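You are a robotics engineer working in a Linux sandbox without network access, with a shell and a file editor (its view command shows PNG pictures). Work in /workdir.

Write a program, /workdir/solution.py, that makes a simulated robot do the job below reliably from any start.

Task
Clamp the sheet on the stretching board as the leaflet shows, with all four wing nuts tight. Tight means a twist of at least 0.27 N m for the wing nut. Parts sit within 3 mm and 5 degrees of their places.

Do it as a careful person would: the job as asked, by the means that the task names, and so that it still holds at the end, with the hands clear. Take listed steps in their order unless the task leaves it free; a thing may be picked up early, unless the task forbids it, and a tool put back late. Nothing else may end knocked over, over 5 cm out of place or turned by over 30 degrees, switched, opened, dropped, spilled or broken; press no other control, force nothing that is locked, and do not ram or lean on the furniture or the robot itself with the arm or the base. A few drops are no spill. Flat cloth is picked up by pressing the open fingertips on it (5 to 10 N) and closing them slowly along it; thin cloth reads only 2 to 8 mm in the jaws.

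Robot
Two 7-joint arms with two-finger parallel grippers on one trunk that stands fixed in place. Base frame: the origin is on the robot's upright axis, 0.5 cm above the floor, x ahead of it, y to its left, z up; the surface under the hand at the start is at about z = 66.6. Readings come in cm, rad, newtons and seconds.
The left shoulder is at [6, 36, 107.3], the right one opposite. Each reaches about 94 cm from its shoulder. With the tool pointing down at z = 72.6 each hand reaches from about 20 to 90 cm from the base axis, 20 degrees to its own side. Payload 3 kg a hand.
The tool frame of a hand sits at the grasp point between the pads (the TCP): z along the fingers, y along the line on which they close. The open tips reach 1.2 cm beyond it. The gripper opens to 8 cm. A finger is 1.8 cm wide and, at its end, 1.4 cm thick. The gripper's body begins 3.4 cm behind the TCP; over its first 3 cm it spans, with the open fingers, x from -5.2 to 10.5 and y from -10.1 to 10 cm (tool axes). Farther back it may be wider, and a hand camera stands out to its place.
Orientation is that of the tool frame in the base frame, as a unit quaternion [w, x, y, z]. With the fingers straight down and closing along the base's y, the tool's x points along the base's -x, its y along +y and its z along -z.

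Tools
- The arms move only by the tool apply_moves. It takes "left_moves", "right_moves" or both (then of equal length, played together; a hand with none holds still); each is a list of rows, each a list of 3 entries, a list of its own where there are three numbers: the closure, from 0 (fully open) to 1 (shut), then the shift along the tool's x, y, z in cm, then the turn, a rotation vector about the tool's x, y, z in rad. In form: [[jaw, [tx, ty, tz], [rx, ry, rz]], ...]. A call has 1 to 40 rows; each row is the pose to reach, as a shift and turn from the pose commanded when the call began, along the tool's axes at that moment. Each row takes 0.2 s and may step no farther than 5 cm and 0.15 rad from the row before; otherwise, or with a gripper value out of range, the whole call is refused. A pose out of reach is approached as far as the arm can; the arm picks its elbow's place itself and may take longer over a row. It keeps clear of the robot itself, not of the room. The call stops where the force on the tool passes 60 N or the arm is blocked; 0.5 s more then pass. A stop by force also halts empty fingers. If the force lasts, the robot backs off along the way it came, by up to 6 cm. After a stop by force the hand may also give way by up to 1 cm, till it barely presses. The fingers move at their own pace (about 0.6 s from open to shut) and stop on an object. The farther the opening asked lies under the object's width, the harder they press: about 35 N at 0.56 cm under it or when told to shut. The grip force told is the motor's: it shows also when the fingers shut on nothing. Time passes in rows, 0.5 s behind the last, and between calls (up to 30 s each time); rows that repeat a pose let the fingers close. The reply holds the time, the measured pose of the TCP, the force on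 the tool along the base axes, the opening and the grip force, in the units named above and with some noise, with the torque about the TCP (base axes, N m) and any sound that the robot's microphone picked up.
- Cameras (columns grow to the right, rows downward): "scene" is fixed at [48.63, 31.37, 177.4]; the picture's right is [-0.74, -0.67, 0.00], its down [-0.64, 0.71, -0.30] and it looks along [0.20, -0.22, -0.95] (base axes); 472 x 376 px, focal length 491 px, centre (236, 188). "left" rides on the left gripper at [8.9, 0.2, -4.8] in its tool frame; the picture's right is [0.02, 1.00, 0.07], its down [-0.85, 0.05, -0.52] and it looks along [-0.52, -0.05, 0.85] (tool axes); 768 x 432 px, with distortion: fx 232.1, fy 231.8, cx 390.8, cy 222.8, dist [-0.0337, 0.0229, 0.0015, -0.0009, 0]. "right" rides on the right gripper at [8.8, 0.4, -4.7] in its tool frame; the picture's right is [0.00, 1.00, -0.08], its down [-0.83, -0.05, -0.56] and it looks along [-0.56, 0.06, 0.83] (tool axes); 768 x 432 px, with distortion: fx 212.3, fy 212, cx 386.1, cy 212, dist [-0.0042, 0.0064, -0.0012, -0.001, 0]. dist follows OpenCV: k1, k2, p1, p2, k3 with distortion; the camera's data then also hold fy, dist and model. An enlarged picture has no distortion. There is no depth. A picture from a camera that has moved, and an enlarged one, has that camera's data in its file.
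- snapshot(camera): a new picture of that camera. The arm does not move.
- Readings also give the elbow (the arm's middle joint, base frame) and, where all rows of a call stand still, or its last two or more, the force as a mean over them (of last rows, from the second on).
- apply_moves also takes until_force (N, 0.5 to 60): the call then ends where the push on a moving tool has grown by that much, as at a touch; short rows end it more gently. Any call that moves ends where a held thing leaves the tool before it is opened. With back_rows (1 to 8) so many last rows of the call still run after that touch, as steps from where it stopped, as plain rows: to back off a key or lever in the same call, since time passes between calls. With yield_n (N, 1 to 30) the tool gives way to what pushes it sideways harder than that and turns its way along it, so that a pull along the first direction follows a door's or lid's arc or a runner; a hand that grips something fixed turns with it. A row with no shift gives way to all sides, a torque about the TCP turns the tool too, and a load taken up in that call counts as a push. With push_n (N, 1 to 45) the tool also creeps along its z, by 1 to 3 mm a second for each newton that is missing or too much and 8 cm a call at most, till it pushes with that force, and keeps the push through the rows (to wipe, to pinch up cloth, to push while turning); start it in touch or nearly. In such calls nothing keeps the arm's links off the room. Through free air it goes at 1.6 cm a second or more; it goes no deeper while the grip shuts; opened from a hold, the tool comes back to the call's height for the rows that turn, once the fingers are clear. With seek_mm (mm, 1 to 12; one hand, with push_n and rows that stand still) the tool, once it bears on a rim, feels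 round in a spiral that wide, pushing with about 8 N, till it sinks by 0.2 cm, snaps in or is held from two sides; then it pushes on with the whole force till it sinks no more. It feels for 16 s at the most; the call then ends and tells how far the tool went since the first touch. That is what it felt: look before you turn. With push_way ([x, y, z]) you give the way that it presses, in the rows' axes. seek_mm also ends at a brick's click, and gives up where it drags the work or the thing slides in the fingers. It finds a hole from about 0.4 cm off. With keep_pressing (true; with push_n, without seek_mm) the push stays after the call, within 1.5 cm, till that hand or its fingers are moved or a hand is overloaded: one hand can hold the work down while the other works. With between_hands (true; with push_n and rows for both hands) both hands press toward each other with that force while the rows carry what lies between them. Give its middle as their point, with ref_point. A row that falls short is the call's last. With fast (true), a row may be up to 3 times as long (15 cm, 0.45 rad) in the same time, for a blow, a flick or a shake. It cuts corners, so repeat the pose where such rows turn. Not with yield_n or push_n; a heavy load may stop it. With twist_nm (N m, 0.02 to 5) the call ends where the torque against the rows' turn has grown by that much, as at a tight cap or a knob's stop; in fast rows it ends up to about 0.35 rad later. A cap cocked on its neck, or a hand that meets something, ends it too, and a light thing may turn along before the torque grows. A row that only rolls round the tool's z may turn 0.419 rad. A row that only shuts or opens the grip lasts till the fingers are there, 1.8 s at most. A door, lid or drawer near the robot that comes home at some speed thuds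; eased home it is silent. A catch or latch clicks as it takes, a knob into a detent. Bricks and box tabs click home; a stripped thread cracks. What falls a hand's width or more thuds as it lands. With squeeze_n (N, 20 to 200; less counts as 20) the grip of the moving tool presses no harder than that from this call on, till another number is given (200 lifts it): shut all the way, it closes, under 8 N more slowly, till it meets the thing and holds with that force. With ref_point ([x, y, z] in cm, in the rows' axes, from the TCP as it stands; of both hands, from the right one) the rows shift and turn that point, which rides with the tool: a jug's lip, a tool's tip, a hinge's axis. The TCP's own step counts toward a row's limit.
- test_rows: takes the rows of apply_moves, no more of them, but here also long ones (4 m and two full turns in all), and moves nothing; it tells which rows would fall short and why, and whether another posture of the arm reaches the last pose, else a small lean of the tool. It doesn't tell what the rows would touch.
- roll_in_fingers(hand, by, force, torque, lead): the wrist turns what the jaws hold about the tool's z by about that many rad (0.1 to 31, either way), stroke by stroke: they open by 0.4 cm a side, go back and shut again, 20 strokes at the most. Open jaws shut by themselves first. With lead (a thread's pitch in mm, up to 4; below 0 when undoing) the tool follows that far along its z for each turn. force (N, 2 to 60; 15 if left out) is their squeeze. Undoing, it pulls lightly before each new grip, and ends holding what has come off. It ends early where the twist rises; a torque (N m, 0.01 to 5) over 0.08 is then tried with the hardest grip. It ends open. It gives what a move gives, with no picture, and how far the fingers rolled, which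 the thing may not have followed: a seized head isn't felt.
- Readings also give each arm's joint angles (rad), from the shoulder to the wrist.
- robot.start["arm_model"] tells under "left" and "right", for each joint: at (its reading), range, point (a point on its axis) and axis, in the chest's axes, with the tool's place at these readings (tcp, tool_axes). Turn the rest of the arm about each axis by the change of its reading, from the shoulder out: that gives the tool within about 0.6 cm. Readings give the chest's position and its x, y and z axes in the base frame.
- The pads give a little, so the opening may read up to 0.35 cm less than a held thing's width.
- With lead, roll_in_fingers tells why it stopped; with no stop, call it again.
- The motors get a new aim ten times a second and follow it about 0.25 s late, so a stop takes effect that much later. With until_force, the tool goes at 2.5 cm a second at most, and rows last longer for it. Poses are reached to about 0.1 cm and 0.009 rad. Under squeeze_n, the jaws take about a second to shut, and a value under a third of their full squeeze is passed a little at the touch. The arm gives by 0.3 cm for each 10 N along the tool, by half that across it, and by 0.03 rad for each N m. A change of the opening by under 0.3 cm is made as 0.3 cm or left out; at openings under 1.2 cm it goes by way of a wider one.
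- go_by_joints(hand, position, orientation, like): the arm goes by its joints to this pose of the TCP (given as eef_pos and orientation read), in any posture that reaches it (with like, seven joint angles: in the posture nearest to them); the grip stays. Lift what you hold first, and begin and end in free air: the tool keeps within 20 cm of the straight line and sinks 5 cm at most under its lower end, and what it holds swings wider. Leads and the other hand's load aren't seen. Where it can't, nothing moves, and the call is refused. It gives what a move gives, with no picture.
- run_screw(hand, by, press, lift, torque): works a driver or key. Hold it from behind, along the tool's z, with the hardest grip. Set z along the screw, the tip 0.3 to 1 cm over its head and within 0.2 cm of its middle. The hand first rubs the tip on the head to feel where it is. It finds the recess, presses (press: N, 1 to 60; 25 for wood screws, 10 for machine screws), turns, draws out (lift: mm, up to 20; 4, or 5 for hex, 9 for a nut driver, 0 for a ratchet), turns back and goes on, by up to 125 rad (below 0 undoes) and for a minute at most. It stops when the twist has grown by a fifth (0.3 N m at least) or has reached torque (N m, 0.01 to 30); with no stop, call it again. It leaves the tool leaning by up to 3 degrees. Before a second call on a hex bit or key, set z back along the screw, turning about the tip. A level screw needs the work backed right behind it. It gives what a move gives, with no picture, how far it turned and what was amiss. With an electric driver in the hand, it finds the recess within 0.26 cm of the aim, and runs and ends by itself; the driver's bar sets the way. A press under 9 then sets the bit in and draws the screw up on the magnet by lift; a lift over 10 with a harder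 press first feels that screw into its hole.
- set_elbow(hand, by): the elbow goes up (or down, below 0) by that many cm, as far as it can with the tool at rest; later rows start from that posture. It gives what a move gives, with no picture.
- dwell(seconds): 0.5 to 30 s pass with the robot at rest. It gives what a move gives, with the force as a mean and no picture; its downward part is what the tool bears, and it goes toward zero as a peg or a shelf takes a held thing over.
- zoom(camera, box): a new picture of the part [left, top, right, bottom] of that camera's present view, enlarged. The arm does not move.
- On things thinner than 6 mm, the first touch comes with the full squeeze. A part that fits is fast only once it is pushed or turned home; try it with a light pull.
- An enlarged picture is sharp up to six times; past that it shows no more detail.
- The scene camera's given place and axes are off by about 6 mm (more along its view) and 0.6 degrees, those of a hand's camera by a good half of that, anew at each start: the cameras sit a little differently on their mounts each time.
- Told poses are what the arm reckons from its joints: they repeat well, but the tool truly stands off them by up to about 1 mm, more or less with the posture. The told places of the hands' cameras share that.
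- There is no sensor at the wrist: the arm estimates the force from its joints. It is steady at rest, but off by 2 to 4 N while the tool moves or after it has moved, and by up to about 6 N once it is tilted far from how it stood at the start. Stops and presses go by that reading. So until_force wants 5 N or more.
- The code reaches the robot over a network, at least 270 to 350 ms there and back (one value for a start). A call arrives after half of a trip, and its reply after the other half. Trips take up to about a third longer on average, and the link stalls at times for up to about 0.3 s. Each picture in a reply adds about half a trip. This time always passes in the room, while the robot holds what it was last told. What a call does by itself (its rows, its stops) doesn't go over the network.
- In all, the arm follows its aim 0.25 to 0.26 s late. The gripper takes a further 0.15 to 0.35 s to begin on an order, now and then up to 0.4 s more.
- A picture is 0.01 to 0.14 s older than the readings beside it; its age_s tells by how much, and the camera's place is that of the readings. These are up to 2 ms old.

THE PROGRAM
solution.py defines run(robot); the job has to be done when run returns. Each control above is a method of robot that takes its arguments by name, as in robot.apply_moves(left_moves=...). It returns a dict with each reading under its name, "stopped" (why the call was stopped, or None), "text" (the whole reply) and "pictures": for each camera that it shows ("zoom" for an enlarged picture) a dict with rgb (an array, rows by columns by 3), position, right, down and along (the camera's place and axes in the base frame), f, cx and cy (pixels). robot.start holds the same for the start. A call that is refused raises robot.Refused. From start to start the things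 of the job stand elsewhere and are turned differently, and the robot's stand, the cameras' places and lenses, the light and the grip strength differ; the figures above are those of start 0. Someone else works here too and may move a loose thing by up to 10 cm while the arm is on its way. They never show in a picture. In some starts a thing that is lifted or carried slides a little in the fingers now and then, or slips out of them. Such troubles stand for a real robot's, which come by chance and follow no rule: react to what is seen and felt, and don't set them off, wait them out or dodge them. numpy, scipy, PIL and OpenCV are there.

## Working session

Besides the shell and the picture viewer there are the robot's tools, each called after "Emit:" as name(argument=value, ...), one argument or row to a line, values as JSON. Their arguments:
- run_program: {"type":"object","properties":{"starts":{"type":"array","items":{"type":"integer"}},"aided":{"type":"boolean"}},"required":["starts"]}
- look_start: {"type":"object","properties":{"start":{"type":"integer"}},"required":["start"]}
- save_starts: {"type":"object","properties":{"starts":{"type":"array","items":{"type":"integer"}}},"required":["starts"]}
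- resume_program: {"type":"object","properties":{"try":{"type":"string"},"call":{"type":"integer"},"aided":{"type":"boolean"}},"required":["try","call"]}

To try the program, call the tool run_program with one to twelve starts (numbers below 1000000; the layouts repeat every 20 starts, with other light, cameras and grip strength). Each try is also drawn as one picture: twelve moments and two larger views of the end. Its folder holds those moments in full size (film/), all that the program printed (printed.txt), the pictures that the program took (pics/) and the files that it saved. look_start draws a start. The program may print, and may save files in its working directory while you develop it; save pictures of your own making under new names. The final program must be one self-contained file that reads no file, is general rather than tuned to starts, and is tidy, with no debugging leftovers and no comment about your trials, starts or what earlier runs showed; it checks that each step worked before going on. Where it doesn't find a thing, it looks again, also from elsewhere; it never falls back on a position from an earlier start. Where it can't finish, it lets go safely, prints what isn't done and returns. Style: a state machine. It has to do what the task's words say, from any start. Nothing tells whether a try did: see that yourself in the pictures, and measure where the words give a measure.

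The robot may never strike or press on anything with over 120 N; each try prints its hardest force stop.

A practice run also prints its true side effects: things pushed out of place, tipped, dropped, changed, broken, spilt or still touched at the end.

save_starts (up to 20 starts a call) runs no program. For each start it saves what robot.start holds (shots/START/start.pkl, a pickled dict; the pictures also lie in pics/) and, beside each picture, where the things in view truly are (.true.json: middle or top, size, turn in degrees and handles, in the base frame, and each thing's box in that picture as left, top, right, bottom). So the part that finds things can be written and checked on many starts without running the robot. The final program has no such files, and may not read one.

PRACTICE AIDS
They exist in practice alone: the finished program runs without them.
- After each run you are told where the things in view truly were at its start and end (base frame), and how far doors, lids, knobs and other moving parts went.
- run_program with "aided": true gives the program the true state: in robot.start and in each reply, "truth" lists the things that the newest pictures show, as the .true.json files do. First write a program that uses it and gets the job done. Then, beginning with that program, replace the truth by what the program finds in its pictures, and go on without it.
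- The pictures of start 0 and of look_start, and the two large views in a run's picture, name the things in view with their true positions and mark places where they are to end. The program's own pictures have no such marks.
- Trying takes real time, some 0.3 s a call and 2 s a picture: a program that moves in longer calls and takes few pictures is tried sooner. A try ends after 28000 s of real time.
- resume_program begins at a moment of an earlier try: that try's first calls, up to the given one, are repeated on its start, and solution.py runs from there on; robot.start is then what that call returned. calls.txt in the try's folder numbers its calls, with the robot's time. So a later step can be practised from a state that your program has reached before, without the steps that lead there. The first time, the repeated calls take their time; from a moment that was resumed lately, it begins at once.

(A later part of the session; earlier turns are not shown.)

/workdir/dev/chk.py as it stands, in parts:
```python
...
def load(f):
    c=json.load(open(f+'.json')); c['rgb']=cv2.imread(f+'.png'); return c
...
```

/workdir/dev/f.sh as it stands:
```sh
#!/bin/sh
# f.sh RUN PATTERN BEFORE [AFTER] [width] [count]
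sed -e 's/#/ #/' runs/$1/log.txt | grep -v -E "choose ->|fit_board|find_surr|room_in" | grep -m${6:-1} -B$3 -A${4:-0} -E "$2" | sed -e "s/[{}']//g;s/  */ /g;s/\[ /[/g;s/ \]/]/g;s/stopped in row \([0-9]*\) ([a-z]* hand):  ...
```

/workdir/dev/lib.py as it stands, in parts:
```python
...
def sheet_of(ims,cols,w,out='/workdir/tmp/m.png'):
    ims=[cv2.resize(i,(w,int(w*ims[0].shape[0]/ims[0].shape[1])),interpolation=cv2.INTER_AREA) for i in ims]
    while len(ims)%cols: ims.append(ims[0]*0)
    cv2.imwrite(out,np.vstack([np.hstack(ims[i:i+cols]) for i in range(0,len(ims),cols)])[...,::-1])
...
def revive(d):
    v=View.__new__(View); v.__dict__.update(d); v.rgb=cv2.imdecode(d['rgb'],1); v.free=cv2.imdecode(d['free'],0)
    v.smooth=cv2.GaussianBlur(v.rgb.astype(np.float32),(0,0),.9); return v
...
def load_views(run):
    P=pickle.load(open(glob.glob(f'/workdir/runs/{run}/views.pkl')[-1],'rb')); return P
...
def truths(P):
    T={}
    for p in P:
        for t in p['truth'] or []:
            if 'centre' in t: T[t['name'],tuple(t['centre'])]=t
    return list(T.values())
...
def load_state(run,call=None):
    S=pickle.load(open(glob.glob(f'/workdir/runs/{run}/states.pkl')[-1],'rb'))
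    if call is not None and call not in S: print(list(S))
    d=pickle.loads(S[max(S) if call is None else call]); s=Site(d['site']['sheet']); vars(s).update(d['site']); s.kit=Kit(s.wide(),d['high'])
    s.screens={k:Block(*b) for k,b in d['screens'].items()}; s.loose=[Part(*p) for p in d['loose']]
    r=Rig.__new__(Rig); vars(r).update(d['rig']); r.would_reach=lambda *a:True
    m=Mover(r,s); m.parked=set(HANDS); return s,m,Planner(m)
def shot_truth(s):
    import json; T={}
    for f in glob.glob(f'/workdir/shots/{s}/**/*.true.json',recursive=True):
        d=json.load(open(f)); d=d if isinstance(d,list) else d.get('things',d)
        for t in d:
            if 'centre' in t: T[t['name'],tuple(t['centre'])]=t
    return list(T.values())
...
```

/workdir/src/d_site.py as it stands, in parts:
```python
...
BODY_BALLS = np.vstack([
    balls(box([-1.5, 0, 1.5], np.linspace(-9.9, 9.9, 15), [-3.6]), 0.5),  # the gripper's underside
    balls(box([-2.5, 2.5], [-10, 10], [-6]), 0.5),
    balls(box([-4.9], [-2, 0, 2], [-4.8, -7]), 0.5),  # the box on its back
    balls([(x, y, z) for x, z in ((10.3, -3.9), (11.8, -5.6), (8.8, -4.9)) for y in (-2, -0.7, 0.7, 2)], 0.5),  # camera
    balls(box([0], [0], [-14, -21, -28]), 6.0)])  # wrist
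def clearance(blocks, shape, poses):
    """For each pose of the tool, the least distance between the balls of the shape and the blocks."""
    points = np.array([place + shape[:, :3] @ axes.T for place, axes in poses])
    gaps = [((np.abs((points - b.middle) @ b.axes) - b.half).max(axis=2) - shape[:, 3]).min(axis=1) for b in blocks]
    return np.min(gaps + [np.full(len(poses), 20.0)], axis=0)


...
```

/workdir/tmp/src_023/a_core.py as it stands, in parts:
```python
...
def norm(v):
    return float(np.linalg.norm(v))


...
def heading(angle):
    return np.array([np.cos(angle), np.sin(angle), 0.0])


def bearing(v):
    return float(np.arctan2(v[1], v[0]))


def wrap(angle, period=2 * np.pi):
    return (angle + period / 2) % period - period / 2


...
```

```bash
cd /workdir && cat src/e_find.py; cat dev/lib.py
```

```text
# ------------------------------------------------------------------ finding things


class Plan:
    """A square grid on a level, on which views are laid out as if seen from straight above."""

    def __init__(self, middle, half, per_cm):
        self.per_cm = per_cm
        self.points = middle + self.offsets(half)

    def offsets(self, half):
        steps = np.arange(-int(half * self.per_cm), int(half * self.per_cm) + 1) / self.per_cm
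        return np.stack(np.meshgrid(steps, steps, [0.0], indexing="ij"), axis=-1)[:, :, 0]

    def lay_out(self, view):
        return sample(view.smooth, view.project(self.points)), view.shows(self.points)

    def search(self, image, pattern, half, yaws, allowed=1.0):
        """The (x, y, yaw) at which the image is highest on the pattern's first area against its second."""
        best, best_score = None, -np.inf
        for yaw in yaws:
            local = self.offsets(half) @ turn(UP * yaw)
            high, low = pattern(local[..., 0], local[..., 1])
            score = cv2.filter2D(image.astype(np.float32), -1, high / high.sum() - low / low.sum()) * allowed
            if score.max() > best_score:
                best, best_score = at_height(self.points.reshape(-1, 3)[score.argmax()], yaw), float(score.max())
        return best, best_score


def rectangle(length, width, border=1.5):
    def pattern(u, v):
        outside = np.maximum(np.abs(u) - length / 2, np.abs(v) - width / 2)
        return outside < 0, (outside > 0.3) & (outside < border)
    return pattern


def foot_line(length, depth):
    def pattern(u, v):
        inside = (u > 0) & (u < depth) & (np.abs(v) < length / 2)
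        return inside, (u > -2) & (u < 1) & (np.abs(v) < length / 2 + 3) & ~inside
    return pattern


def brassiness(rgb):
    return np.log((rgb[..., 1] + 15.0) / (rgb[..., 2] + 15.0))


def table_colour(view, site):
    points = Plan(at_height(site.middle, site.table), 55, 0.7).points
    seen = view.shows(points) & (np.abs((points - site.middle) @ heading(site.ahead)) < 16)
    colours = sample(view.smooth, view.project(points))[seen] if seen.sum() > 50 else view.smooth.reshape(-1, 3)[::97]
    order = np.argsort(warmth(colours))
    return np.median(colours[order[int(0.55 * len(order)):int(0.85 * len(order))]], axis=0)


def find_surroundings(views, site):
    """The trays, and the leaflet and walls that the hands have to keep clear of."""
    kit, plan = site.kit, Plan(at_height(site.middle, site.table), 85, 2)
    board = site.floors()[0]
    sums = np.zeros((4,) + plan.points.shape[:2])
    for view in views:
        (colours, seen), table = plan.lay_out(view), table_colour(view, site)
        cooler = warmth(table) - warmth(colours)
        votes = [seen, (cooler > 0.28) & (colours[..., 0] < 0.8 * table[0]), cooler > 0.18, cooler > 0.11]
        sums += np.array(votes) * seen * np.linalg.norm(plan.points - view.place, axis=2) ** -3.0
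    local = (plan.points - site.middle) @ turn(UP * site.ahead)
    off_board = np.any(np.abs((plan.points - board.middle) @ board.axes) > board.half + 0.5, axis=2)
    tray_like, paper_like, wall_like = (sums[1:] + 0.4e-12) / (sums[0] + 1e-12) * off_board
    trays, screens = [], {}
    for side in (1, -1):
        x, score = plan.search(tray_like, rectangle(*kit.tray[:2]), 23, site.ahead + np.arange(-0.8, 0.81, 0.04),
                               (np.abs(side * local[..., 1] - 30) < 16) & (np.abs(local[..., 0]) < 25))
        if score > 0.3:
            x, _ = fit_outline(views, lambda y: [corners(slab(y, kit.tray, site.table))], x, [1, 1, 0.05],
                               (1.0, 0.5, 0.25), strength=to_warmer)
            trays.append(x)
            paper_like *= np.any(np.abs((plan.points - at_height(x, site.table)) @ turn(UP * x[2])) > kit.tray / 2 + 1, axis=2)
    x, score = plan.search(paper_like, foot_line(38 * kit.wide, 3), 28, site.ahead + np.arange(-0.9, 0.91, 0.04),
                           (np.abs(local[..., 0] - 23) < 14) & (np.abs(local[..., 1]) < 25))
    if score > 0.45:
        axes, half = turn(UP * x[2]) @ turn([0, 0.58, 0]), np.array([1.5, 20.5, 14.5]) * kit.wide
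        screens["leaflet"] = Block(at_height(x, site.table) + axes @ (half * [1, 0, 1]), axes, half)
    for side in (1, -1):
        x, score = plan.search(wall_like, foot_line(50, 8), 30, site.ahead + side * np.pi / 2 + np.arange(-0.6, 0.61, 0.04),
                               (np.abs(side * local[..., 1] - 62) < 14) & (np.abs(local[..., 0]) < 25))
        if score > 0.55:
            screens[f"wall {side}"] = slab(x + 5 * heading(x[2]), [10, 200, 100], site.table)
    return trays, screens


def fit_board(view, site, guess, reaches, unsure=None):
    """The board's (x, y, yaw) from the part of the sheet that the seated bars leave in view, and its support.

    Each bar has some play on its studs. The side of the seat `unsure` is left out.
    """
    (length, width), axes = site.sheet[4:] / 2, turn(UP * site.sheet[3])
    margins = [box([s * length, s * (length + 2)], [-width - 2, width + 2], [0]) for s in (1, -1)]
    margins += [box([-length - 2, length + 2], [s * width, s * (width + 2)], [0]) for s in (1, -1)]
    bars = [relative(site.bar_in(seat), site.middle, axes) for seat in site.seated]
    left_out = STILL if unsure is None else (site.bar_in(unsure).place - site.middle) @ axes

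    def frame(y):
        plays = 0.08 + 0.2 * np.tanh(y[3:])
        shifted = [bar._replace(place=bar.place + play * unit(bar.place)) for bar, play in zip(bars, plays)]
        pieces = margins + [piece for bar in shifted for piece in site.kit.shape(bar)]
        return placed(pieces, at_height(y, site.sheet[2]), turn(UP * y[2]))

    def on_rim(points):
        local = (points - at_height(x, site.sheet[2])) @ turn(UP * x[2])
        sure = local @ left_out <= norm(left_out) * (norm(left_out) - site.kit.bar_width)
        return sure & np.all(np.abs(local[:, :2]) < [length + 0.1, width + 0.1], axis=1)

    x = np.append(guess, np.zeros(len(bars)))
    for reach in reaches:
        rim = leaving_paper(view, at_height(x, site.sheet[2]), reach)
        x, support = fit_outline([view], frame, x, [1, 1, 0.1] + [0.2] * len(bars), [reach],
                                 strength=lambda wood, paper: rim(paper, wood), wanted=on_rim)
    return x[:3], support[0]


def search_board(view, site):
    """The board's rough (x, y, yaw) after it has been moved."""
    plan = Plan(site.middle, 32, 3)
    colours, seen = plan.lay_out(view)
    paper = colours[..., 2] / np.percentile(colours[seen][:, 2], 97) - warmth(colours)
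    return plan.search(np.where(seen, paper, np.median(paper)), rectangle(*site.sheet[4:] - 0.8), 18,
                       site.sheet[3] + np.arange(-1.2, 1.21, 0.04), np.linalg.norm(plan.points - site.middle, axis=2) < 18)[0]


def room_in_front(views, site):
    """How far the board's middle is from the table's front edge, along the board's axis."""
    steps = np.arange(site.kit.board[0 if abs(wrap(site.sheet[3], np.pi)) < np.pi / 4 else 1] / 2 + 2, 45, 0.5)
    points = at_height(site.middle, site.table) + (box(-steps, np.linspace(-9, 9, 19), [0]) @ turn(UP * site.ahead).T)
    bare = np.zeros(len(points))
    for view in views:
        bare += view.shows(points) & (contrast(sample(view.smooth, view.project(points)), table_colour(view, site)) < 0.3)
    beyond = np.mean(bare.reshape(len(steps), -1) > 0, axis=1) < 0.5
    return steps[np.argmax(beyond)] if beyond.any() else steps[-1]


def find_holes(view, site):
    """The small dark spots on wood that one view shows, on the level of a bar's top in its tray."""
    kit = site.kit
    plan = Plan(view.on_level(view.size / 2, site.table + kit.tray_floor + kit.bar_height), 36, 7)
    colours, seen = plan.lay_out(view)
    shade = np.log(colours[..., 0] + 10)
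    around = (np.abs(np.linalg.norm(plan.offsets(1.0), axis=2) - 0.68 * kit.wide) < 0.08).astype(np.uint8)
    wood = seen & (warmth(colours) > warmth(table_colour(view, site)) - 0.35)
    depth = (cv2.erode(shade, around) - shade) * cv2.erode(wood.astype(np.uint8), around)
    peaks = (depth > 0.08) & (depth == cv2.dilate(depth, np.ones((7, 7))))
    return plan.points[peaks][np.argsort(-depth[peaks])[:24]]


def guess_bars(view, site):
    """Bars that could lie between two holes: an even strip with an edge along each side."""
    kit, table, guesses = site.kit, table_colour(view, site), []
    for (a, b), (kind, spacing, hole_level) in itertools.product(
            itertools.combinations(find_holes(view, site), 2),
            (("long", 2 * kit.studs[0], kit.bar_height), ("short", 2 * kit.studs[1], kit.bar_height / 2))):
        shrink = spacing / norm(b - a)
        if not 0.88 < shrink < 1.07:
            continue
        bar = Part(kind, view.place + shrink * ((a + b) / 2 - view.place) - UP * hole_level, turn(UP * bearing(b - a)))
        spots = box(np.linspace(-0.38, 0.38, 16) * spacing, np.array([-0.7, -0.25, 0.25, 0.7]) * kit.bar_width, [kit.bar_height])
        colours = sample(view.smooth, view.project(bar.place + spots @ bar.axes.T)).reshape(16, 4, 3)
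        even = np.mean(contrast(colours[:, 1:3], np.median(colours[:, 1], axis=0)) < 0.25)
        edged = np.mean(contrast(colours[:, [1, 2]], colours[:, [0, 3]]) > 0.1)
        wooden = np.mean(warmth(colours[:, 1:3]) > warmth(table) - 0.12)
        if min(even, wooden) > 0.7 and edged > 0.55:
            guesses.append((even + edged, bar))
    return guesses


def fit_part(views, kit, part, spread, reaches, pivot=None, **search):
    """Refine a part's pose; spread and reaches say how far. Also gives each view's support."""
    pivot = kit.middle(part) if pivot is None else pivot

    def moved(x):
        change = turn(part.axes @ x[3:])
        return Part(part.kind, pivot + part.axes @ x[:3] + change @ (part.place - pivot), change @ part.axes)
    x, support = fit_outline(views, lambda y: kit.shape(moved(y)), np.zeros(6), spread, reaches, **search)
    return moved(x), support


def overlap_bars(a, b):
    """Whether two bars would take up the same room."""
    along, across, up = np.abs((a.place - b.place) @ b.axes)
    return along < 12 and across < 1.5 and up < 1.0 and abs(a.axes[:, 0] @ b.axes[:, 0]) > 0.9


def find_bars(views, site):
    """The bars that are not in their seats."""
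    found = []
    for _, guess in sorted((g for view in views for g in guess_bars(view, site)), key=lambda g: -g[0])[:24]:
        near = sorted((v for v in views if v.shows(guess.place)), key=lambda v: norm(v.place - guess.place))[:3]
        if len(near) > 1 and site.on_table(guess.place) and all(norm(flat(guess.place - f[1].place)) > 2 for f in found):
            bar, support = fit_part(near, site.kit, guess, [1, 1, 1, 0.03, 0.05, 0.05], (0.6, 0.4, 0.25, 0.15))
            if sorted(support)[-2] > 0.75 and -0.5 < bar.place[2] - site.level(bar.place) < 5:
                found.append((np.mean(support), bar))
    bars = [site.bar_in(seat) for seat in site.seated]
    for _, bar in sorted(found, key=lambda f: -f[0]):
        if sum(other.kind == bar.kind for other in bars) < 2 and not any(overlap_bars(bar, other) for other in bars):
            bars.append(bar)
    return bars[len(site.seated):]


def bar_on_studs(views, site, seat):
    """The bar that has at least one of its holes at a stud of the seat; None if none shows there."""
    kit, feet = site.kit, [at_height(site.stud(i), site.sheet[2]) for i in seat[1:]]
    on_top, across = UP * (kit.studs[2] - kit.lap[seat[0]]), site.bar_in(seat).axes[:, 1]
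    strays = [on_top] + [across * aside for aside in (1.7, -1.7, 3.0, -3.0, 4.5, -4.5)]
    best, best_support = None, 0.65
    for shifts in [(UP * 0.2, UP * 0.2), (on_top, on_top)] + [(STILL, s)[::way] for s in strays for way in (1, -1)]:
        a, b = np.add(feet, shifts)
        axes = turn(UP * bearing(b - a)) @ turn([0, (a - b)[2] / norm(a - b), 0])
        bar, support = fit_part(views, kit, Part(seat[0], (a + b) / 2, axes), [0.2, 0.2, 0.3, 0.01, 0.03, 0.03],
                                (0.5, 0.3, 0.15))
        if np.mean(support) > best_support and min(norm(flat(off)) for off in site.holes_off(bar, seat)) < 0.5:
            best, best_support = bar, np.mean(support) + 0.03
    return best


def brass_spots(view, site):
    """Rays to the nut-sized brass patches of one view."""
    plan = Plan(view.on_level(view.size / 2, site.table + 1), 40, 5)
    (colours, seen), table = plan.lay_out(view), table_colour(view, site)
    brass = brassiness(colours) - brassiness(table) - np.abs(redness(colours) - redness(table) - 0.1)
    bars = [piece for bar in site.bars() for piece in site.kit.shape(bar)]
    brass -= 0.25 * sample(view.cover(bars, 2), view.project(plan.points), cv2.INTER_NEAREST)
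    brass = np.clip((brass - 0.15) / 0.3, 0, 1).astype(np.float32) * seen
    near, wide = (cv2.GaussianBlur(brass, (0, 0), size * site.kit.wide * plan.per_cm) for size in (0.85, 2.5))
    peaks = (near - 1.2 * wide > 0.09) & (near == cv2.dilate(near, np.ones((15, 15))))
    return [(view.place, unit(point - view.place)) for point in plan.points[peaks]]


def find_nuts(views, site):
    """Roughly where nuts are: brass patches on which two views agree."""
    rays = [ray for view in views for ray in brass_spots(view, site) if ray[1][2] < -0.5]
    meetings = sorted(((*meeting_point([rays[i], rays[j]]), i, j) for i, j in itertools.combinations(range(len(rays)), 2)
                       if norm(rays[i][0] - rays[j][0]) > 5), key=lambda m: m[1] + 0.3 * abs(m[0][2] - site.level(m[0]) - 0.7))
    nuts, used = [], set()
    for point, miss, i, j in meetings:
        if miss < 0.7 and -1.5 < point[2] - site.table < 6.5 and site.on_table(point) and not used & {i, j}:
            used |= {n for n, (origin, way) in enumerate(rays) if norm(np.cross(point - origin, way)) < 1.7}
            nuts.append(Part("nut", at_height(point, site.level(point)), np.eye(3)))
    return nuts


def brass_patch(view, point, span):
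    """The mask of the brass patch nearest to the point in a close view; None if there is none."""
    brass, free = brassiness(view.smooth) - 0.7 * redness(view.smooth), view.free > 0
    rows, columns = np.indices(brass.shape)
    middle, scale = view.project(point), view.px_per_cm(point)
    for _ in range(3):
        distance = np.hypot(columns - middle[0], rows - middle[1]) / scale / span
        inner, outer = brass[(distance < 0.6) & free], brass[(distance > 0.7) & (distance < 1.2) & free]
        if min(len(inner), len(outer)) < 200:
            return None
        high, low = np.percentile(inner, 93), np.percentile(outer, 80)
        if high - low < 0.25:
            return None
        mask = (brass > low + 0.35 * (high - low)) & (distance < 0.8) & free
        middle = np.argwhere(mask & (distance < 0.6)).mean(axis=0)[::-1]
    brush = cv2.getStructuringElement(cv2.MORPH_ELLIPSE, (int(0.06 * scale) * 2 + 1,) * 2)
    mask = cv2.morphologyEx(cv2.morphologyEx(mask.astype(np.uint8), cv2.MORPH_CLOSE, brush), cv2.MORPH_OPEN, brush)
    count, labels = cv2.connectedComponents(mask)
    mask = np.isin(labels, [i for i in range(1, count) if distance[labels == i].mean() < 0.5]).astype(np.uint8)
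    return mask if mask.sum() > 0.06 * (scale * span) ** 2 else None


def leaving_brass(inner, outer):
    return np.maximum(brassiness(inner) - brassiness(outer), 0) * 0.5 + 0.3 * contrast(inner, outer)


def nut_postures():
    """Ways in which a nut may stand, lie or lean, each with how unlikely it is."""
    yaws = np.arange(0, 2 * np.pi, np.pi / 9)
    postures = [(0.0, turn(UP * yaw)) for yaw in yaws[:9]]
    for yaw, tip, roll in itertools.product(yaws, (0.5, 1.05, 1.57, 2.08, 2.6), (-0.8, -0.3, 0, 0.3, 0.8)):
        at_rest = tip == 1.57 and abs(roll) < 0.5 or (tip, roll) == (2.08, 0)
        postures.append((0.0 if at_rest else 0.04, turn(UP * yaw) @ turn([tip, 0, 0]) @ turn(UP * roll)))
    return postures


def fit_nut(views, kit, point):
    """The pose of the nut near the point, from close views; None if no nut is there."""
    masks = [brass_patch(view, point, kit.span) for view in views]
    if any(mask is None for mask in masks):
        return None
    rays = [(view.place, view.ray(np.argwhere(mask).mean(axis=0)[::-1])) for view, mask in zip(views, masks)]
    middle = meeting_point(rays)[0]

    def overlap(nut):
        covers = [view.cover(kit.shape(nut)) & view.free for view in views]
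        return np.mean([np.count_nonzero(c & m) / np.count_nonzero(c | m) for c, m in zip(covers, masks)])
    guesses = [(doubt, Part("nut", middle - axes[:, 2] * 0.75 * kit.high, axes)) for doubt, axes in nut_postures()]
    fits = [fit_part(views, kit, guess, [0.3] * 6, (0.4, 0.3, 0.15, 0.08), strength=leaving_brass)
            for _, guess in sorted(guesses, key=lambda g: g[0] - overlap(g[1]))[:5]]
    quality, nut = max(((overlap(nut) + np.mean(support), nut) for nut, support in fits), key=lambda f: f[0])
    return nut if quality > 1.35 else None
import glob,pickle,sys,time
for f in sorted(glob.glob('/workdir/src/[a-y]*.py')): exec(compile(open(f).read(),f,'exec'))
np.set_printoptions(precision=3,suppress=True,linewidth=170)
def Rq(q): return Rotation.from_quat([q[1],q[2],q[3],q[0]]).as_matrix()
def draw(view,parts,col=(0,255,0),im=None):
    im=view.rgb.copy() if im is None else im
    w,n=outline(view,parts,3.0)
    for u in view.project(w@np.vstack(parts)):
        if abs(u).max()<5000: cv2.circle(im,tuple(np.round(u).astype(int)),1 if view.focal[0]>500 else 0,col,-1)
    return im
def sheet_of(ims,cols,w,out='/workdir/tmp/m.png'):
    ims=[cv2.resize(i,(w,int(w*ims[0].shape[0]/ims[0].shape[1])),interpolation=cv2.INTER_AREA) for i in ims]
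    while len(ims)%cols: ims.append(ims[0]*0)
    cv2.imwrite(out,np.vstack([np.hstack(ims[i:i+cols]) for i in range(0,len(ims),cols)])[...,::-1])
def crop(view,im,P,half):
    u=view.project(P); r=half*view.px_per_cm(P)
    return cv2.warpAffine(im,np.array([[150/r,0,150-u[0]*150/r],[0,150/r,150-u[1]*150/r]]),(300,300))
def revive(d):
    v=View.__new__(View); v.__dict__.update(d); v.rgb=cv2.imdecode(d['rgb'],1); v.free=cv2.imdecode(d['free'],0)
    v.smooth=cv2.GaussianBlur(v.rgb.astype(np.float32),(0,0),.9); return v
def load_log(s,run='01[5-6]'):
    log,sheet,fix=pickle.load(open(glob.glob(f'/workdir/runs/{run}_start{s}/log.pkl')[-1],'rb')); out=[]; T={}
    for tag,h,d,tr,pose in log:
        v=revive(d); v.correct(fix[h]); out.append((tag,h,v,pose))
        for t in tr:
            if 'centre' in t: T[t['name'],tuple(t['centre'])]=t
    b=[t for t in T.values() if 'board' in t['name']][0]; k=b['size'][0]/26.4; kz=b['size'][2]/4.1
    site=Site(np.r_[b['centre'][:2],b['foot_top_z'][0]+1.75*kz,np.radians(b['yaw']),SHEET*k]); site.kit=Kit(k,kz)
    return out,site,list(T.values())
def load_views(run):
    P=pickle.load(open(glob.glob(f'/workdir/runs/{run}/views.pkl')[-1],'rb')); return P
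def site_of(p):
    site=Site(p['sheet'].copy()); site.kit=Kit(site.wide(),p['high']); site.seated=set(p['seated']); return site
def truths(P):
    T={}
    for p in P:
        for t in p['truth'] or []:
            if 'centre' in t: T[t['name'],tuple(t['centre'])]=t
    return list(T.values())
class FakeRig:
    def would_reach(self,*a): return True
def load_state(run,call=None):
    S=pickle.load(open(glob.glob(f'/workdir/runs/{run}/states.pkl')[-1],'rb'))
    if call is not None and call not in S: print(list(S))
    d=pickle.loads(S[max(S) if call is None else call]); s=Site(d['site']['sheet']); vars(s).update(d['site']); s.kit=Kit(s.wide(),d['high'])
    s.screens={k:Block(*b) for k,b in d['screens'].items()}; s.loose=[Part(*p) for p in d['loose']]
    r=Rig.__new__(Rig); vars(r).update(d['rig']); r.would_reach=lambda *a:True
    m=Mover(r,s); m.parked=set(HANDS); return s,m,Planner(m)
def shot_truth(s):
    import json; T={}
    for f in glob.glob(f'/workdir/shots/{s}/**/*.true.json',recursive=True):
        d=json.load(open(f)); d=d if isinstance(d,list) else d.get('things',d)
        for t in d:
            if 'centre' in t: T[t['name'],tuple(t['centre'])]=t
    return list(T.values())
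def shot_site(s):
    T=shot_truth(s); b=[t for t in T if 'board' in t['name']][0]; k=b['size'][0]/26.4; kz=b['size'][2]/4.1
    site=Site(np.r_[b['centre'][:2],b['foot_top_z'][0]+1.75*kz,np.radians(b['yaw']),SHEET*k]); site.kit=Kit(k,kz)
    r=Rig.__new__(Rig); r.would_reach=lambda *a:True; m=Mover(r,site); m.parked=set(HANDS); return site,m,Planner(m)
```

```bash
cd /workdir && for s in 165 170 175 179 162; do echo == $s; cat runs/024_start$s/printed.txt | cut -c1-200; done; sh dev/f.sh 024_start165 "came down" 12 6 200 2
```

```text
== 165
plan_nut: a finger came down on something
drag_nut: there is no way to get at a wing nut
drag_nut: there is no way to get at a wing nut
drag_nut: there is no way to get at a wing nut
drag_nut: there is no way to get at a wing nut
drag_nut: there is no way to get at a wing nut
drag_nut: there is no way to get at a wing nut
drag_nut: there is no way to get at a wing nut
drag_nut: there is no way to get at a wing nut
Not done: 0 bars are not in place and 1 wing nuts are not tight.
== 170
check_bar: the bar isn't on its studs
check_bar: the bar isn't on its studs
put_down: stopped in row 18 (left hand): the held thing left the tool; the commanded pose is now the measured one
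plan_nut: the wing nut has gone from the board
plan_nut: the wing nut has gone from the board
plan_nut: the wing nut has gone from the board
choose: no loose wing nut is in sight
choose: no loose wing nut is in sight
choose: no loose wing nut is in sight
Not done: 0 bars are not in place and 1 wing nuts are not tight.
== 175
plan_nut: stopped in row 3 (right hand): the held thing left the tool; the commanded pose is now the measured one
put_down: stopped in row 5 (right hand): the held thing left the tool; the commanded pose is now the measured one
Done: all four bars are in place and all four wing nuts are tight.
== 179
put_down: stopped in row 10 (left hand): the held thing left the tool; the commanded pose is now the measured one
plan_nut: stopped in row 4 (left hand): the held thing left the tool; the commanded pose is now the measured one
put_down: stopped in row 16 (left hand): the held thing left the tool; the commanded pose is now the measured one
Done: all four bars are in place and all four wing nuts are tight.
== 162
choose: no loose wing nut is in sight
choose: no loose wing nut is in sight
Done: all four bars are in place and all four wing nuts are tight.
 677.5 #292 measure_nut -> nut[91.68 17.24 79.64] x[0.43 0.83 0.35] z[0.87 -0.48 0.09] TRUE [92.5, 16.8, 79.7] y63.0 t85
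 677.5 #293 test [row 8 (row 8: the arm is stretched; short by 1.9 cm and 4.433 rad; another posture of the arm reaches the last pose)]
 677.5 #294 test [row 8 (row 8: the arm is stretched; short by 1.8 cm and 4.259 rad; another posture of the arm reaches the last pose)]
 677.5 #295 test [row 8 (row 8: the arm is stretched; short by 2.1 cm and 4.8 rad; another posture of the arm reaches the last pose)]
 677.5 #296 test [row 8 (row 8: the arm is stretched; short by 1.9 cm and 4.433 rad; another posture of the arm reaches the last pose)]
 677.5 #297 test [row 8 (row 8: the arm is stretched; short by 1.8 cm and 4.259 rad; another posture of the arm reaches the last pose)]
 677.5 #298 test [row 8 (row 8: the arm is stretched; short by 2.3 cm and 4.904 rad; another posture of the arm reaches the last pose)]
 677.5 #299 nut_grasp -> grasp left [91.66 16.64 80.41] yaw 3.06 pitch 0.60 open 4.7 cost 3.71 
 690.2 #302 fit in take shift [-0.03 -0.01 -0.04] turn [-0. -0. -0.01] sup [0.85] TRUE [92.5, 16.8, 79.7] y63.0 t85
 695.1 #304 l uf 7 [91.71, 16.69, 81.67] yaw -3.22 F [0.4, 2.0, 2.3] Mz 0.08 w 4.72 STOP11
 696.8 #305 l uf 7 [91.72, 16.7, 81.68] yaw -3.22 F [0.9, 1.7, 2.0] Mz 0.01 w 4.72 STOP4
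 696.8 #305 touch take 1.52
 696.8 #305 !! plan_nut a finger came down on something
 700.0 #307 recover -> survey 
 720.1 #316 straighten -> None [-0.106, -0.23, -0.239, 2.349, -0.063, 1.018, -0.304] [6.41, 38.0, 139.9]
 737.1 #326 survey -> choose 
 737.1 #326 loose [(nut, [72.5, -14.7, 78.9]), (nut, [92.5, 16.9, 78.9]), (nut, [96.6, 36.0, 79.5]), (nut, [65.5, -29.5, 79.5]), (nut, [68.3, 33.6, 78.9])] table 78.91
 744.9 #327 straighten -> None [0.051, -0.291, -0.222, 2.414, -0.073, 1.012, -0.129] [4.69, -37.89, 139.9]
 759.8 #335 measure_nut -> None TRUE [96.2, 35.9, 80.2] y-110.0 t90
```

```bash
cd /workdir && sh dev/f.sh 024_start175 "left the tool" 9 1 190 4 | grep -v test; echo; sh dev/f.sh 024_start179 "!! p" 9 0 190 4 | grep -v test
```

```text
 524.5 #242 r uf 10 [53.83, -2.54, 73.03] yaw 0.24 F [0.2, 0.1, 1.0] Mz 0.15 w 0.0 STOP19
 524.5 #242 touch press_bar 0.76
 525.5 #243 press_bar -> choose 
 531.6 #247 measure_nut -> nut[64.6 -27.35 69.9] x[0.97 -0.01 0.25] z[-0.01 -1. 0.02] TRUE [64.7, -28.2, 69.8] y-1.0 t90
 531.6 #248 nut_grasp -> grasp right [64.59 -28.4 70.51] yaw 1.56 pitch -0.18 open 4.6 cost 1.04 
 538.1 #250 fit in take shift [0.07 -0.05 0.02] turn [0.01 -0.02 0.01] sup [1.] TRUE [64.7, -28.2, 69.8] y-1.0 t90
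 543.5 #252 r uf 7 [64.66, -28.34, 70.77] yaw 1.56 F [-0.6, 0.1, -0.7] Mz 0.12 w 4.6 STOP15
 543.5 #252 touch take 0.51
 546.1 #253 r squeeze_n: 25 [64.8, -28.35, 71.11] yaw 1.57 F [1.2, -1.2, 7.9] Mz 0.24 w 2.07 
 547.2 #254 r [64.5, -28.4, 72.33] yaw 1.56 F [-0.6, 0.3, -1.3] Mz 0.09 w 0.48 stopped in row 3 (right hand): the held thing left the tool
 547.2 #254 !! plan_nut stopped in row 3 (right hand): the held thing left the tool
 547.2 #255 put_down -> ([59.11 7.98 72.29], yaw 2.88 pitch 0.80) 
--
 608.0 #283 straighten -> None [-0.127, -0.101, -0.131, 2.515, -0.024, 0.731, -0.239] [10.82, 37.7, 139.58]
 616.2 #287 measure_nut -> nut[64.8 -28.76 69.88] x[0.17 -0.94 -0.29] z[-0.98 -0.19 0.02] TRUE [64.0, -28.9, 69.8] y-79.0 t90
 616.2 #288 nut_grasp -> grasp right [63.36 -29. 70.65] yaw -3.11 pitch 0.75 open 4.6 cost 1.74 
 628.4 #291 fit in take shift [-0.02 0.01 -0.08] turn [-0. -0. 0.01] sup [0.95] TRUE [64.0, -28.9, 69.8] y-79.0 t90
 634.3 #293 r uf 7 [63.33, -29.04, 70.66] yaw 3.18 F [-1.7, -1.0, 0.7] Mz 0.22 w 4.6 STOP16
 634.3 #293 touch take 0.26
 637.5 #294 r squeeze_n: 25 [63.33, -28.96, 70.73] yaw 3.17 F [-2.1, -1.1, 2.2] Mz -0.07 w 0.45 
 639.3 #295 plan_nut -> put_down 
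 639.3 #296 put_down -> ([59.98 7.03 72.41], yaw 1.57 pitch -0.38) 
 641.7 #297 r [63.1, -26.18, 76.36] yaw 3.05 F [-1.8, -0.5, -0.1] Mz 0.14 w 0.0 stopped in row 5 (right hand): the held thing left the tool
 641.7 #297 !! put_down stopped in row 5 (right hand): the held thing left the tool
 644.9 #299 recover -> survey 


 524.1 #222 measure_nut -> nut[75.04 31.94 66.14] x[0.95 0.17 0.28] z[0.18 -0.98 -0.02] TRUE [75.2, 31.1, 66.1] y11.0 t90
 524.1 #223 nut_grasp -> grasp left [75.23 30.89 66.76] yaw 1.75 pitch -0.18 open 4.8 cost 0.69 
 531.4 #225 fit in take shift [0.03 -0.08 0.05] turn [0.01 -0.01 0.01] sup [1.] TRUE [75.2, 31.1, 66.1] y11.0 t90
 537.7 #227 l uf 7 [75.24, 30.94, 66.8] yaw 1.75 F [0.0, -2.2, 1.0] Mz -0.11 w 4.76 STOP15
 537.7 #227 touch take 0.29
 539.8 #228 l squeeze_n: 25 [75.24, 30.95, 66.81] yaw 1.75 F [0.5, -2.8, 0.2] Mz -0.12 w 3.32 
 541.3 #229 plan_nut -> put_down 
 541.3 #230 put_down -> ([61.69 3.13 68.31], yaw 0.52 pitch 0.80) 
 545.4 #231 l [69.03, 18.03, 72.43] yaw 1.18 F [0.4, -0.6, -0.2] Mz -0.13 w 0.48 stopped in row 10 (left hand): the held thing left the tool
 545.4 #231 !! put_down stopped in row 10 (left hand): the held thing left the tool
--
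 877.7 #368 put_down -> choose 
 886.4 #372 measure_nut -> nut[61.61 1.92 67.39] x[-0.47 -0.84 -0.26] z[-0.88 0.48 0.03] TRUE [60.8, 2.4, 67.4] y-119.0 t90
 893.5 #373 straighten -> None [0.18, -0.049, -0.36, 2.567, -0.035, 0.623, -0.148] [12.6, -37.82, 139.2]
 893.5 #374 nut_grasp -> grasp left [60.68 2.44 68.04] yaw -0.51 pitch -0.18 open 4.8 cost 0.47 
 900.6 #376 fit in take shift [-0.03 0.01 -0.] turn [0.01 -0.02 -0.01] sup [1.] TRUE [60.8, 2.4, 67.4] y-119.0 t90
 906.7 #378 l uf 7 [60.72, 2.43, 68.04] yaw -0.51 F [-0.3, -1.3, 6.5] Mz -0.1 w 4.75 
 906.7 #378 touch take 0.25
 908.8 #379 l squeeze_n: 25 [60.74, 2.33, 68.04] yaw -0.51 F [1.4, -2.4, 5.5] Mz -0.07 w 3.32 
 910.4 #380 l [60.57, 2.57, 70.78] yaw -0.51 F [-1.3, -1.2, -0.2] Mz 0.0 w 2.74 stopped in row 4 (left hand): the held thing left the tool
 910.4 #380 !! plan_nut stopped in row 4 (left hand): the held thing left the tool
--
1614.5 #661 measure_nut -> nut[62.01 1.99 67.37] x[-0.54 -0.79 -0.3] z[-0.83 0.56 0.01] TRUE [61.3, 2.5, 67.4] y-124.0 t90
1614.5 #662 nut_grasp -> grasp left [61.12 2.6 68.04] yaw -0.60 pitch -0.18 open 4.7 cost 0.49 
1619.6 #664 fit in take shift [-0.02 -0.01 0.01] turn [-0. -0.01 -0.] sup [1.] TRUE [61.3, 2.5, 67.4] y-124.0 t90
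1625.5 #666 l uf 7 [61.17, 2.58, 68.04] yaw -0.61 F [-0.2, 0.1, 4.7] Mz -0.05 w 4.66 
1625.5 #666 touch take 0.25
1627.6 #667 l squeeze_n: 25 [61.18, 2.55, 68.04] yaw -0.61 F [1.4, -1.4, 7.4] Mz -0.03 w 3.32 
1629.4 #668 plan_nut -> put_down 
1629.4 #669 put_down -> ([61.69 3.13 68.29], yaw 0.52 pitch 0.80) 
1634.2 #670 l [61.66, 3.22, 72.28] yaw 0.53 F [3.8, 0.6, -0.1] Mz -0.05 w 0.97 stopped in row 16 (left hand): the held thing left the tool
1634.2 #670 !! put_down stopped in row 16 (left hand): the held thing left the tool
```

```bash
cd /workdir && cat > dev/moved.py <<'E'
import sys,pickle,glob
import numpy as np
for run in sys.argv[1:]:
  for f in sorted(glob.glob(f'/workdir/runs/{run}/views.pkl')):
    P=pickle.load(open(f,'rb')); last={}
    print(f.split('/')[-2])
    for p in P:
        for t in p['truth'] or []:
            if 'centre' in t and ('tray' in t['name'] or 'board' in t['name'] or 'leaflet' in t['name']):
                c=np.array(t['centre']); k=(t['name'],c[1]>P[-1]['sheet'][1] if 'tray' in t['name'] else 0)
                if k in last and (np.linalg.norm(c-last[k][0])>0.6 or abs((t['yaw']-last[k][1]+90)%180-90)>2): print('  ',p['call'],k,last[k][0],last[k][1],'->',c,t['yaw'],'(since',last[k][2],')')
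                last[k]=(c,t['yaw'],p['call'])
E
python3 dev/moved.py '024_*'
```

```text
024_start160
   65 ('stretching board', 0) [76.   2.5 68.6] -11.0 -> [65.3  4.5 68.6] -11.0 (since 55 )
   503 ('stretching board', 0) [65.5  4.4 68.6] -12.0 -> [74.3  2.7 68.6] -11.0 (since 493 )
024_start162
024_start164
024_start165
   65 ('stretching board', 0) [79.5  3.6 81.2] -125.0 -> [67.  12.4 81.2] -125.0 (since 55 )
   472 ('stretching board', 0) [67.  12.4 81.2] -125.0 -> [77.9  4.8 81.2] -125.0 (since 462 )
024_start166
   248 ('stretcher leaflet', 0) [91.9 -6.4 85.2] -107.0 -> [92.5 -6.5 85.2] -107.0 (since 240 )
024_start170
   422 ('clamp bar tray', np.True_) [57.6 47.5 74.5] -80.0 -> [69.1 40.1 76.6] -161.0 (since 404 )
   426 ('stretcher leaflet', 0) [90.7 25.6 87.2] -82.0 -> [91.5 24.8 87.2] -82.0 (since 404 )
   593 ('clamp bar tray', np.True_) [69.2 40.2 76.6] -161.0 -> [67.9 42.5 76.5] -164.0 (since 538 )
024_start171
   126 ('stretcher leaflet', 0) [ 89.3 -18.8  96.7] -94.0 -> [ 89.9 -18.9  96.7] -95.0 (since 118 )
024_start173
024_start175
   302 ('wing nut tray', np.False_) [ 58.5 -20.8  69.3] -100.0 -> [ 57.3 -18.3  69.3] -88.0 (since 291 )
024_start176
024_start177
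024_start179
```

```bash
cd /workdir && cat dev/lg.sh dev/f.sh; grep -E "#(24[0-8]) " runs/024_start166/log.txt | cut -c1-170 | head -20; grep -E "#(11[8-9]|12[0-6]) " runs/024_start171/log.txt | cut -c1-170 | head -20
```

```text
#!/bin/sh
# lg.sh RUN T0 T1 [width]
sed -e 's/#/ #/' runs/$1/log.txt | awk -v a=$2 -v b=$3 '$1>=a && $1<=b' | grep -v -E "squeeze|find_surr|room_in|choose ->|survey ->" | sed -e "s/[{}']//g;s/  */ /g;s/\[ /[/g;s/ \]/]/g;s/stopped in row \([0-9]*\) ([a-z]* hand): the force on.*/STOP\1/;s/; the comm.*//;s/until_force:/uf/" | cut -c1-${4:-170}
#!/bin/sh
# f.sh RUN PATTERN BEFORE [AFTER] [width] [count]
sed -e 's/#/ #/' runs/$1/log.txt | grep -v -E "choose ->|fit_board|find_surr|room_in" | grep -m${6:-1} -B$3 -A${4:-0} -E "$2" | sed -e "s/[{}']//g;s/  */ /g;s/\[ /[/g;s/ \]/]/g;s/stopped in row \([0-9]*\) ([a-z]* hand): the force on the tool changed.*/STOP\1/;s/; the comm.*//;s/until_force:/uf/;s/hand out of reach, approached as far as the arm can//;s/push_way: [^]]*]//" | cut -c1-${5:-180}; echo
 532.5 #240  see_held_bar -> long[77.85  0.61 75.99] x[0.27 0.96 0.  ] z[ 0. -0.  1.] TRUE [77.8, 0.6, 76.8] y-106.0 t2 HELD long[-5.15 -0.05  1.67] x[-1.   -0.    0.01] 
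 537.3 #242       r {'until_force': 8} [76.55, -4.36, 76.55] yaw 1.30 F [-1.0, -0.2, 3.4] Mz -0.06 w 2.47 
 537.3 #242      touch lower_bar 0.15
 543.2 #246  seat_bar -> check_bar 
 549.1 #248    fit_board -> ([69.75  2.95  1.3 ], 1.00) TRUE [69.7, 2.9, 75.2] y-106.0 t0
 549.1 #248    fit_board -> ([69.75  2.95  1.3 ], 1.00) TRUE [69.7, 2.9, 75.2] y-106.0 t0
 259.4 #118  see_held_bar -> short[ 73.49 -10.73  85.98] x[ 0.1   1.   -0.01] z[0. 0. 1.] TRUE [73.5, -10.7, 86.9] y-95.0 t1 HELD short[-2.88 -0.02  1.57] x[-1.  0.  0.] 
 266.1 #120       r {'until_force': 8} [73.26, -13.56, 85.31] yaw 1.48 F [0.0, -0.1, 2.9] Mz -0.01 w 2.78 
 266.1 #120      touch lower_bar 0.11
 271.9 #124  seat_bar -> check_bar 
 277.7 #126    fit_board -> ([60.11 -9.43  3.05], 1.00) TRUE [60.2, -9.4, 84.2] y175.0 t0
 277.7 #126    fit_board -> ([60.11 -9.43  3.05], 1.00) TRUE [60.2, -9.4, 84.2] y175.0 t0
```

```bash
cd /workdir && cat > tmp/t5.py <<'E'
exec(open('dev/lib.py').read())
for run,a,b in (('024_start166',228,248),('024_start171',106,126)):
    s,m,pl=load_state(run)
    P=load_views(run); T=[t for t in truths(P) if 'leaflet' in t['name']]
    print(T[0]); b0=s.screens['leaflet']; print(b0.middle,bearing(b0.axes[:,0]))
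    for c,h,p,ax,q,e,rows,clk in pickle.load(open(f'runs/{run}/arm.pkl','rb')):
        if a<=c<=b: print(c,h,p,'yaw %.2f pitch %.2f'%(bearing(-ax[:,0]),np.arcsin(ax[2,0])),'gap %.1f'%clearance([b0],BODY_BALLS,[(p,ax)])[0],len(rows),round(rows[-1][0],2))
    print([(p['call'],[t['centre'] for t in p['truth'] if 'leaflet' in t['name']]) for p in P if a-10<=p['call']<=b])
E
python3 tmp/t5.py
```

```text
{'name': 'stretcher leaflet', 'centre': [91.9, -6.4, 85.2], 'size': [40.1, 18.4, 24.4], 'yaw': -107.0, 'tilt': 0, 'foot_top_z': [73.1, 97.4]}
[92.329 -6.887 84.859] -0.2920812482131493
229 right [ 52.57 -16.82  77.28] yaw -0.11 pitch 0.00 gap 20.0 3 0.53
230 right [ 52.61 -16.79  75.23] yaw -0.11 pitch 0.00 gap 20.0 14 0.53
231 right [ 52.61 -16.79  75.24] yaw -0.11 pitch 0.00 gap 20.0 2 1.0
232 right [ 52.52 -16.86  78.21] yaw -0.11 pitch 0.00 gap 20.0 3 1.0
233 right [72.39 -0.6  80.61] yaw 1.30 pitch 0.01 gap 6.5 19 1.0
235 right [76.43 -4.35 79.89] yaw 1.30 pitch -0.01 gap 1.9 2 1.0
236 right [76.53 -4.36 78.72] yaw 1.29 pitch -0.01 gap 1.3 4 1.0
237 right [76.41 -4.38 78.59] yaw 1.30 pitch -0.01 gap 1.3 2 1.0
238 right [76.46 -4.3  78.65] yaw 1.30 pitch -0.01 gap 1.3 2 1.0
239 right [76.46 -4.37 77.63] yaw 1.30 pitch -0.01 gap 0.7 13 1.0
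241 right [76.56 -4.37 77.71] yaw 1.30 pitch -0.01 gap 0.7 1 1.0
242 right [76.55 -4.36 76.55] yaw 1.30 pitch -0.00 gap 0.0 11 1.0
243 right [76.62 -4.28 76.48] yaw 1.30 pitch -0.00 gap -0.0 2 0.53
244 right [77.21 -4.43 76.49] yaw 1.30 pitch -0.00 gap -0.5 4 0.53
245 right [76.74 -4.41 76.48] yaw 1.30 pitch -0.00 gap -0.2 1 0.53
246 right [76.71 -4.44 80.41] yaw 1.30 pitch -0.00 gap 2.0 3 0.53
247 right [67.3   1.23 94.2 ] yaw -0.27 pitch 0.36 gap 20.0 25 0.0
[(218, [[91.9, -6.4, 85.2]]), (220, [[91.9, -6.4, 85.2]]), (222, [[91.9, -6.4, 85.2]]), (224, [[91.9, -6.4, 85.2]]), (226, [[91.9, -6.4, 85.2]]), (228, [[91.9, -6.4, 85.2]]), (234, [[91.9, -6.4, 85.2]]), (240, [[91.9, -6.4, 85.2]]), (248, [[92.5, -6.5, 85.2]])]
{'name': 'stretcher leaflet', 'centre': [89.3, -18.8, 96.7], 'size': [44.1, 20.2, 29.8], 'yaw': -94.0, 'tilt': 0, 'foot_top_z': [81.8, 111.6]}
[ 90.881 -19.639  94.998] -0.11338068751708719
106 right [ 51.54 -42.22  87.71] yaw -0.29 pitch 0.00 gap 20.0 21 0.49
108 right [ 51.5  -42.22  85.82] yaw -0.30 pitch 0.00 gap 20.0 2 0.49
109 right [ 51.56 -42.26  83.8 ] yaw -0.30 pitch 0.00 gap 20.0 14 0.49
110 right [ 51.56 -42.26  83.82] yaw -0.30 pitch 0.00 gap 20.0 2 1.0
111 right [ 51.42 -42.18  86.85] yaw -0.30 pitch 0.00 gap 20.0 4 1.0
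112 right [ 68.48 -10.62  89.86] yaw 1.47 pitch -0.00 gap 7.9 22 1.0
114 right [ 73.28 -13.56  89.2 ] yaw 1.48 pitch -0.00 gap 3.3 2 1.0
115 right [ 73.21 -13.58  88.56] yaw 1.47 pitch 0.00 gap 3.1 3 1.0
116 right [ 73.21 -13.59  88.53] yaw 1.47 pitch 0.00 gap 3.0 2 1.0
117 right [ 73.23 -13.63  87.55] yaw 1.47 pitch 0.00 gap 2.4 13 1.0
119 right [ 73.29 -13.59  87.62] yaw 1.48 pitch -0.01 gap 2.5 1 1.0
120 right [ 73.26 -13.56  85.31] yaw 1.48 pitch -0.00 gap 1.2 21 1.0
121 right [ 73.29 -13.56  85.19] yaw 1.48 pitch -0.00 gap 1.1 2 0.49
122 right [ 73.95 -13.66  85.25] yaw 1.48 pitch -0.00 gap 0.6 4 0.49
123 right [ 73.32 -13.62  85.2 ] yaw 1.48 pitch -0.00 gap 1.1 1 0.49
124 right [ 73.28 -13.61  89.11] yaw 1.48 pitch -0.00 gap 3.3 3 0.49
125 right [ 62.35  -9.96 102.02] yaw -0.10 pitch 0.29 gap 20.0 25 0.0
[(97, [[89.3, -18.8, 96.7]]), (99, [[89.3, -18.8, 96.7]]), (101, [[89.3, -18.8, 96.7]]), (103, [[89.3, -18.8, 96.7]]), (105, [[89.3, -18.8, 96.7]]), (107, [[89.3, -18.8, 96.7]]), (113, [[89.3, -18.8, 96.7]]), (118, [[89.3, -18.8, 96.7]]), (126, [[89.9, -18.9, 96.7]])]
```

```bash
cd /workdir && cat > tmp/t5.py <<'E'
exec(open('dev/lib.py').read())
import os
def rep(name,T):
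    b=[t for t in T if 'board' in t['name']]; l=[t for t in T if 'leaflet' in t['name']]
    if not b or not l: return None
    b,l=b[0],l[0]; a=wrap(np.radians(b['yaw']),np.pi/2); k=b['size'][0]/26.4
    lng=abs(wrap(np.radians(b['yaw']),np.pi))<np.pi/4
    far=(11.43 if lng else 8.15)*k
    return (name,round((np.array(l['centre'])-b['centre'])@heading(a)-l['size'][1]/2-far,1),'L' if lng else 's')
out=[rep(s,shot_truth(s)) for s in os.listdir('shots')]
out+=[rep(f.split('/')[-2][-3:],truths(pickle.load(open(f,'rb')))) for f in glob.glob('runs/02[34]*/views.pkl')]
print(sorted([o for o in out if o],key=lambda o:o[1]))
E
python3 tmp/t5.py | sed 's/np.float64//g'
```

```text
[('140', (6.1), 'L'), ('160', (6.1), 'L'), ('175', (6.1), 'L'), ('6', (6.2), 's'), ('146', (6.2), 's'), ('166', (6.2), 's'), ('151', (6.3), 'L'), ('171', (6.4), 'L'), ('1005', (6.6), 's'), ('1', (6.6), 'L'), ('165', (6.6), 's'), ('145', (6.6), 's'), ('141', (6.6), 'L'), ('4', (7.1), 's'), ('164', (7.1), 's'), ('144', (7.1), 's'), ('10', (7.9), 'L'), ('170', (7.9), 'L'), ('19', (8.8), 'L'), ('179', (8.8), 'L'), ('159', (8.8), 'L'), ('3', (8.9), 's'), ('157', (9.3), 'L'), ('177', (9.3), 'L'), ('18', (9.4), 's'), ('7', (9.7), 's'), ('9', (10.3), 's'), ('16', (11.5), 'L'), ('176', (11.5), 'L'), ('162', (11.5), 'L'), ('156', (11.5), 'L'), ('142', (11.5), 'L'), ('14', (11.6), 's'), ('148', (12.5), 's'), ('13', (15.9), 's'), ('12', (15.9), 's'), ('173', (15.9), 's'), ('153', (15.9), 's')]
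```

```bash
cd /workdir && sh dev/f.sh 024_start170 "left the tool" 22 1 190 1 | grep -v test; cat > tmp/t5.py <<'E'
exec(open('dev/lib.py').read())
P=load_views('024_start170')
ims=[]
for p in P:
    if 396<=p['call']<=404: ims.append(revive(p['view']).rgb); print(p['call'],p['by'])
P=load_views('024_start175')
for p in P:
    if p['call'] in (245,247,250,285,287,291): ims.append(revive(p['view']).rgb); print(p['call'],p['by'])
sheet_of(ims,5,300)
E
python3 tmp/t5.py
```

```text
 837.9 #381 r squeeze_n: 200 [68.6, 7.28, 78.98] yaw 2.48 F [0.9, -1.7, 1.1] Mz -0.06 w 1.29 
 841.3 #382 r twist_nm: 0.75 [68.73, 7.15, 78.92] yaw -0.67 F [-1.0, -2.3, 2.0] Mz 0.07 w 1.29 
 846.3 #384 r squeeze_n: 200 [68.58, 7.29, 78.98] yaw 2.47 F [-3.7, 0.5, 0.9] Mz -0.1 w 1.27 
 849.7 #385 r twist_nm: 0.75 [68.77, 7.15, 78.92] yaw -0.67 F [-0.1, -3.7, 2.8] Mz 0.07 w 1.27 
 854.5 #387 r squeeze_n: 200 [68.69, 7.24, 79.05] yaw 2.48 F [-1.5, -1.2, 5.4] Mz -0.14 w 1.26 
 857.5 #388 r twist_nm: 0.75 [68.68, 7.38, 79.04] yaw 1.43 F [2.7, 3.2, 1.4] Mz -0.14 w 1.19 stopped in row 5 (right hand): the torque grew by the amount asked
 860.9 #390 held_twist -> 0.53 open Mz 0.09 other [-3.8, -0.7, 20.0]
 862.3 #391 turn_nut -> check_nut 
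 867.9 #392 straighten -> None [0.201, -0.089, -0.677, 2.342, -0.073, 0.871, -0.426] [10.6, 40.29, 139.29]
 873.8 #396 measure_nut -> nut[68.64 7.21 77.41] x[-0.11 0.99 0.01] z[0.01 -0.01 1.] TRUE [68.6, 7.2, 78.4] y-84.0 t0
 873.8 #396 check_nut -> choose 
 881.0 #397 straighten -> None [0.042, -0.22, -0.22, 2.482, -0.061, 0.874, -0.14] [6.98, -37.8, 139.89]
 889.8 #401 measure_nut -> nut[66.44 38.2 74.86] x[-0.36 0.78 0.51] z[0.93 0.35 0.12] TRUE [67.4, 38.5, 74.9] y115.0 t83
 889.8 #402 nut_grasp -> grasp left [66.98 38.35 76.03] yaw 0.43 pitch 0.00 open 4.5 cost 2.80 
 894.1 #404 fit in take shift [-0.07 -0.02 0.1] turn [0.01 0. -0.] sup [0.99] TRUE [67.4, 38.5, 74.9] y115.0 t83
 899.6 #406 l uf 7 [67.0, 38.33, 75.82] yaw 0.42 F [0.4, -1.6, -0.4] Mz 0.24 w 4.47 
 899.6 #406 touch take 0.04
 902.0 #407 l squeeze_n: 25 [67.12, 38.2, 76.08] yaw 0.42 F [-0.2, -4.3, 4.9] Mz -0.06 w 1.83 
 903.7 #408 plan_nut -> put_down 
 903.7 #411 put_down -> ([58.94 19.08 78.04], yaw -2.62 pitch 0.11) 
 909.1 #412 l [62.67, 28.22, 81.97] yaw -1.18 F [-0.5, -0.6, -0.8] Mz 0.09 w 0.27 stopped in row 18 (left hand): the held thing left the tool
 909.1 #412 !! put_down stopped in row 18 (left hand): the held thing left the tool

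396 ['see_nut_on_stud', 'measure_nut', 'look_twice', 'look_from']
399 ['plan_nut', 'measure_nut', 'look_twice', 'look_from']
401 ['plan_nut', 'measure_nut', 'look_twice', 'look_from']
404 ['_run_code', '<module>', 'plan_nut', 'take']
245 ['plan_nut', 'measure_nut', 'look_twice', 'look_from']
247 ['plan_nut', 'measure_nut', 'look_twice', 'look_from']
250 ['_run_code', '<module>', 'plan_nut', 'take']
285 ['plan_nut', 'measure_nut', 'look_twice', 'look_from']
287 ['plan_nut', 'measure_nut', 'look_twice', 'look_from']
291 ['_run_code', '<module>', 'plan_nut', 'take']
```

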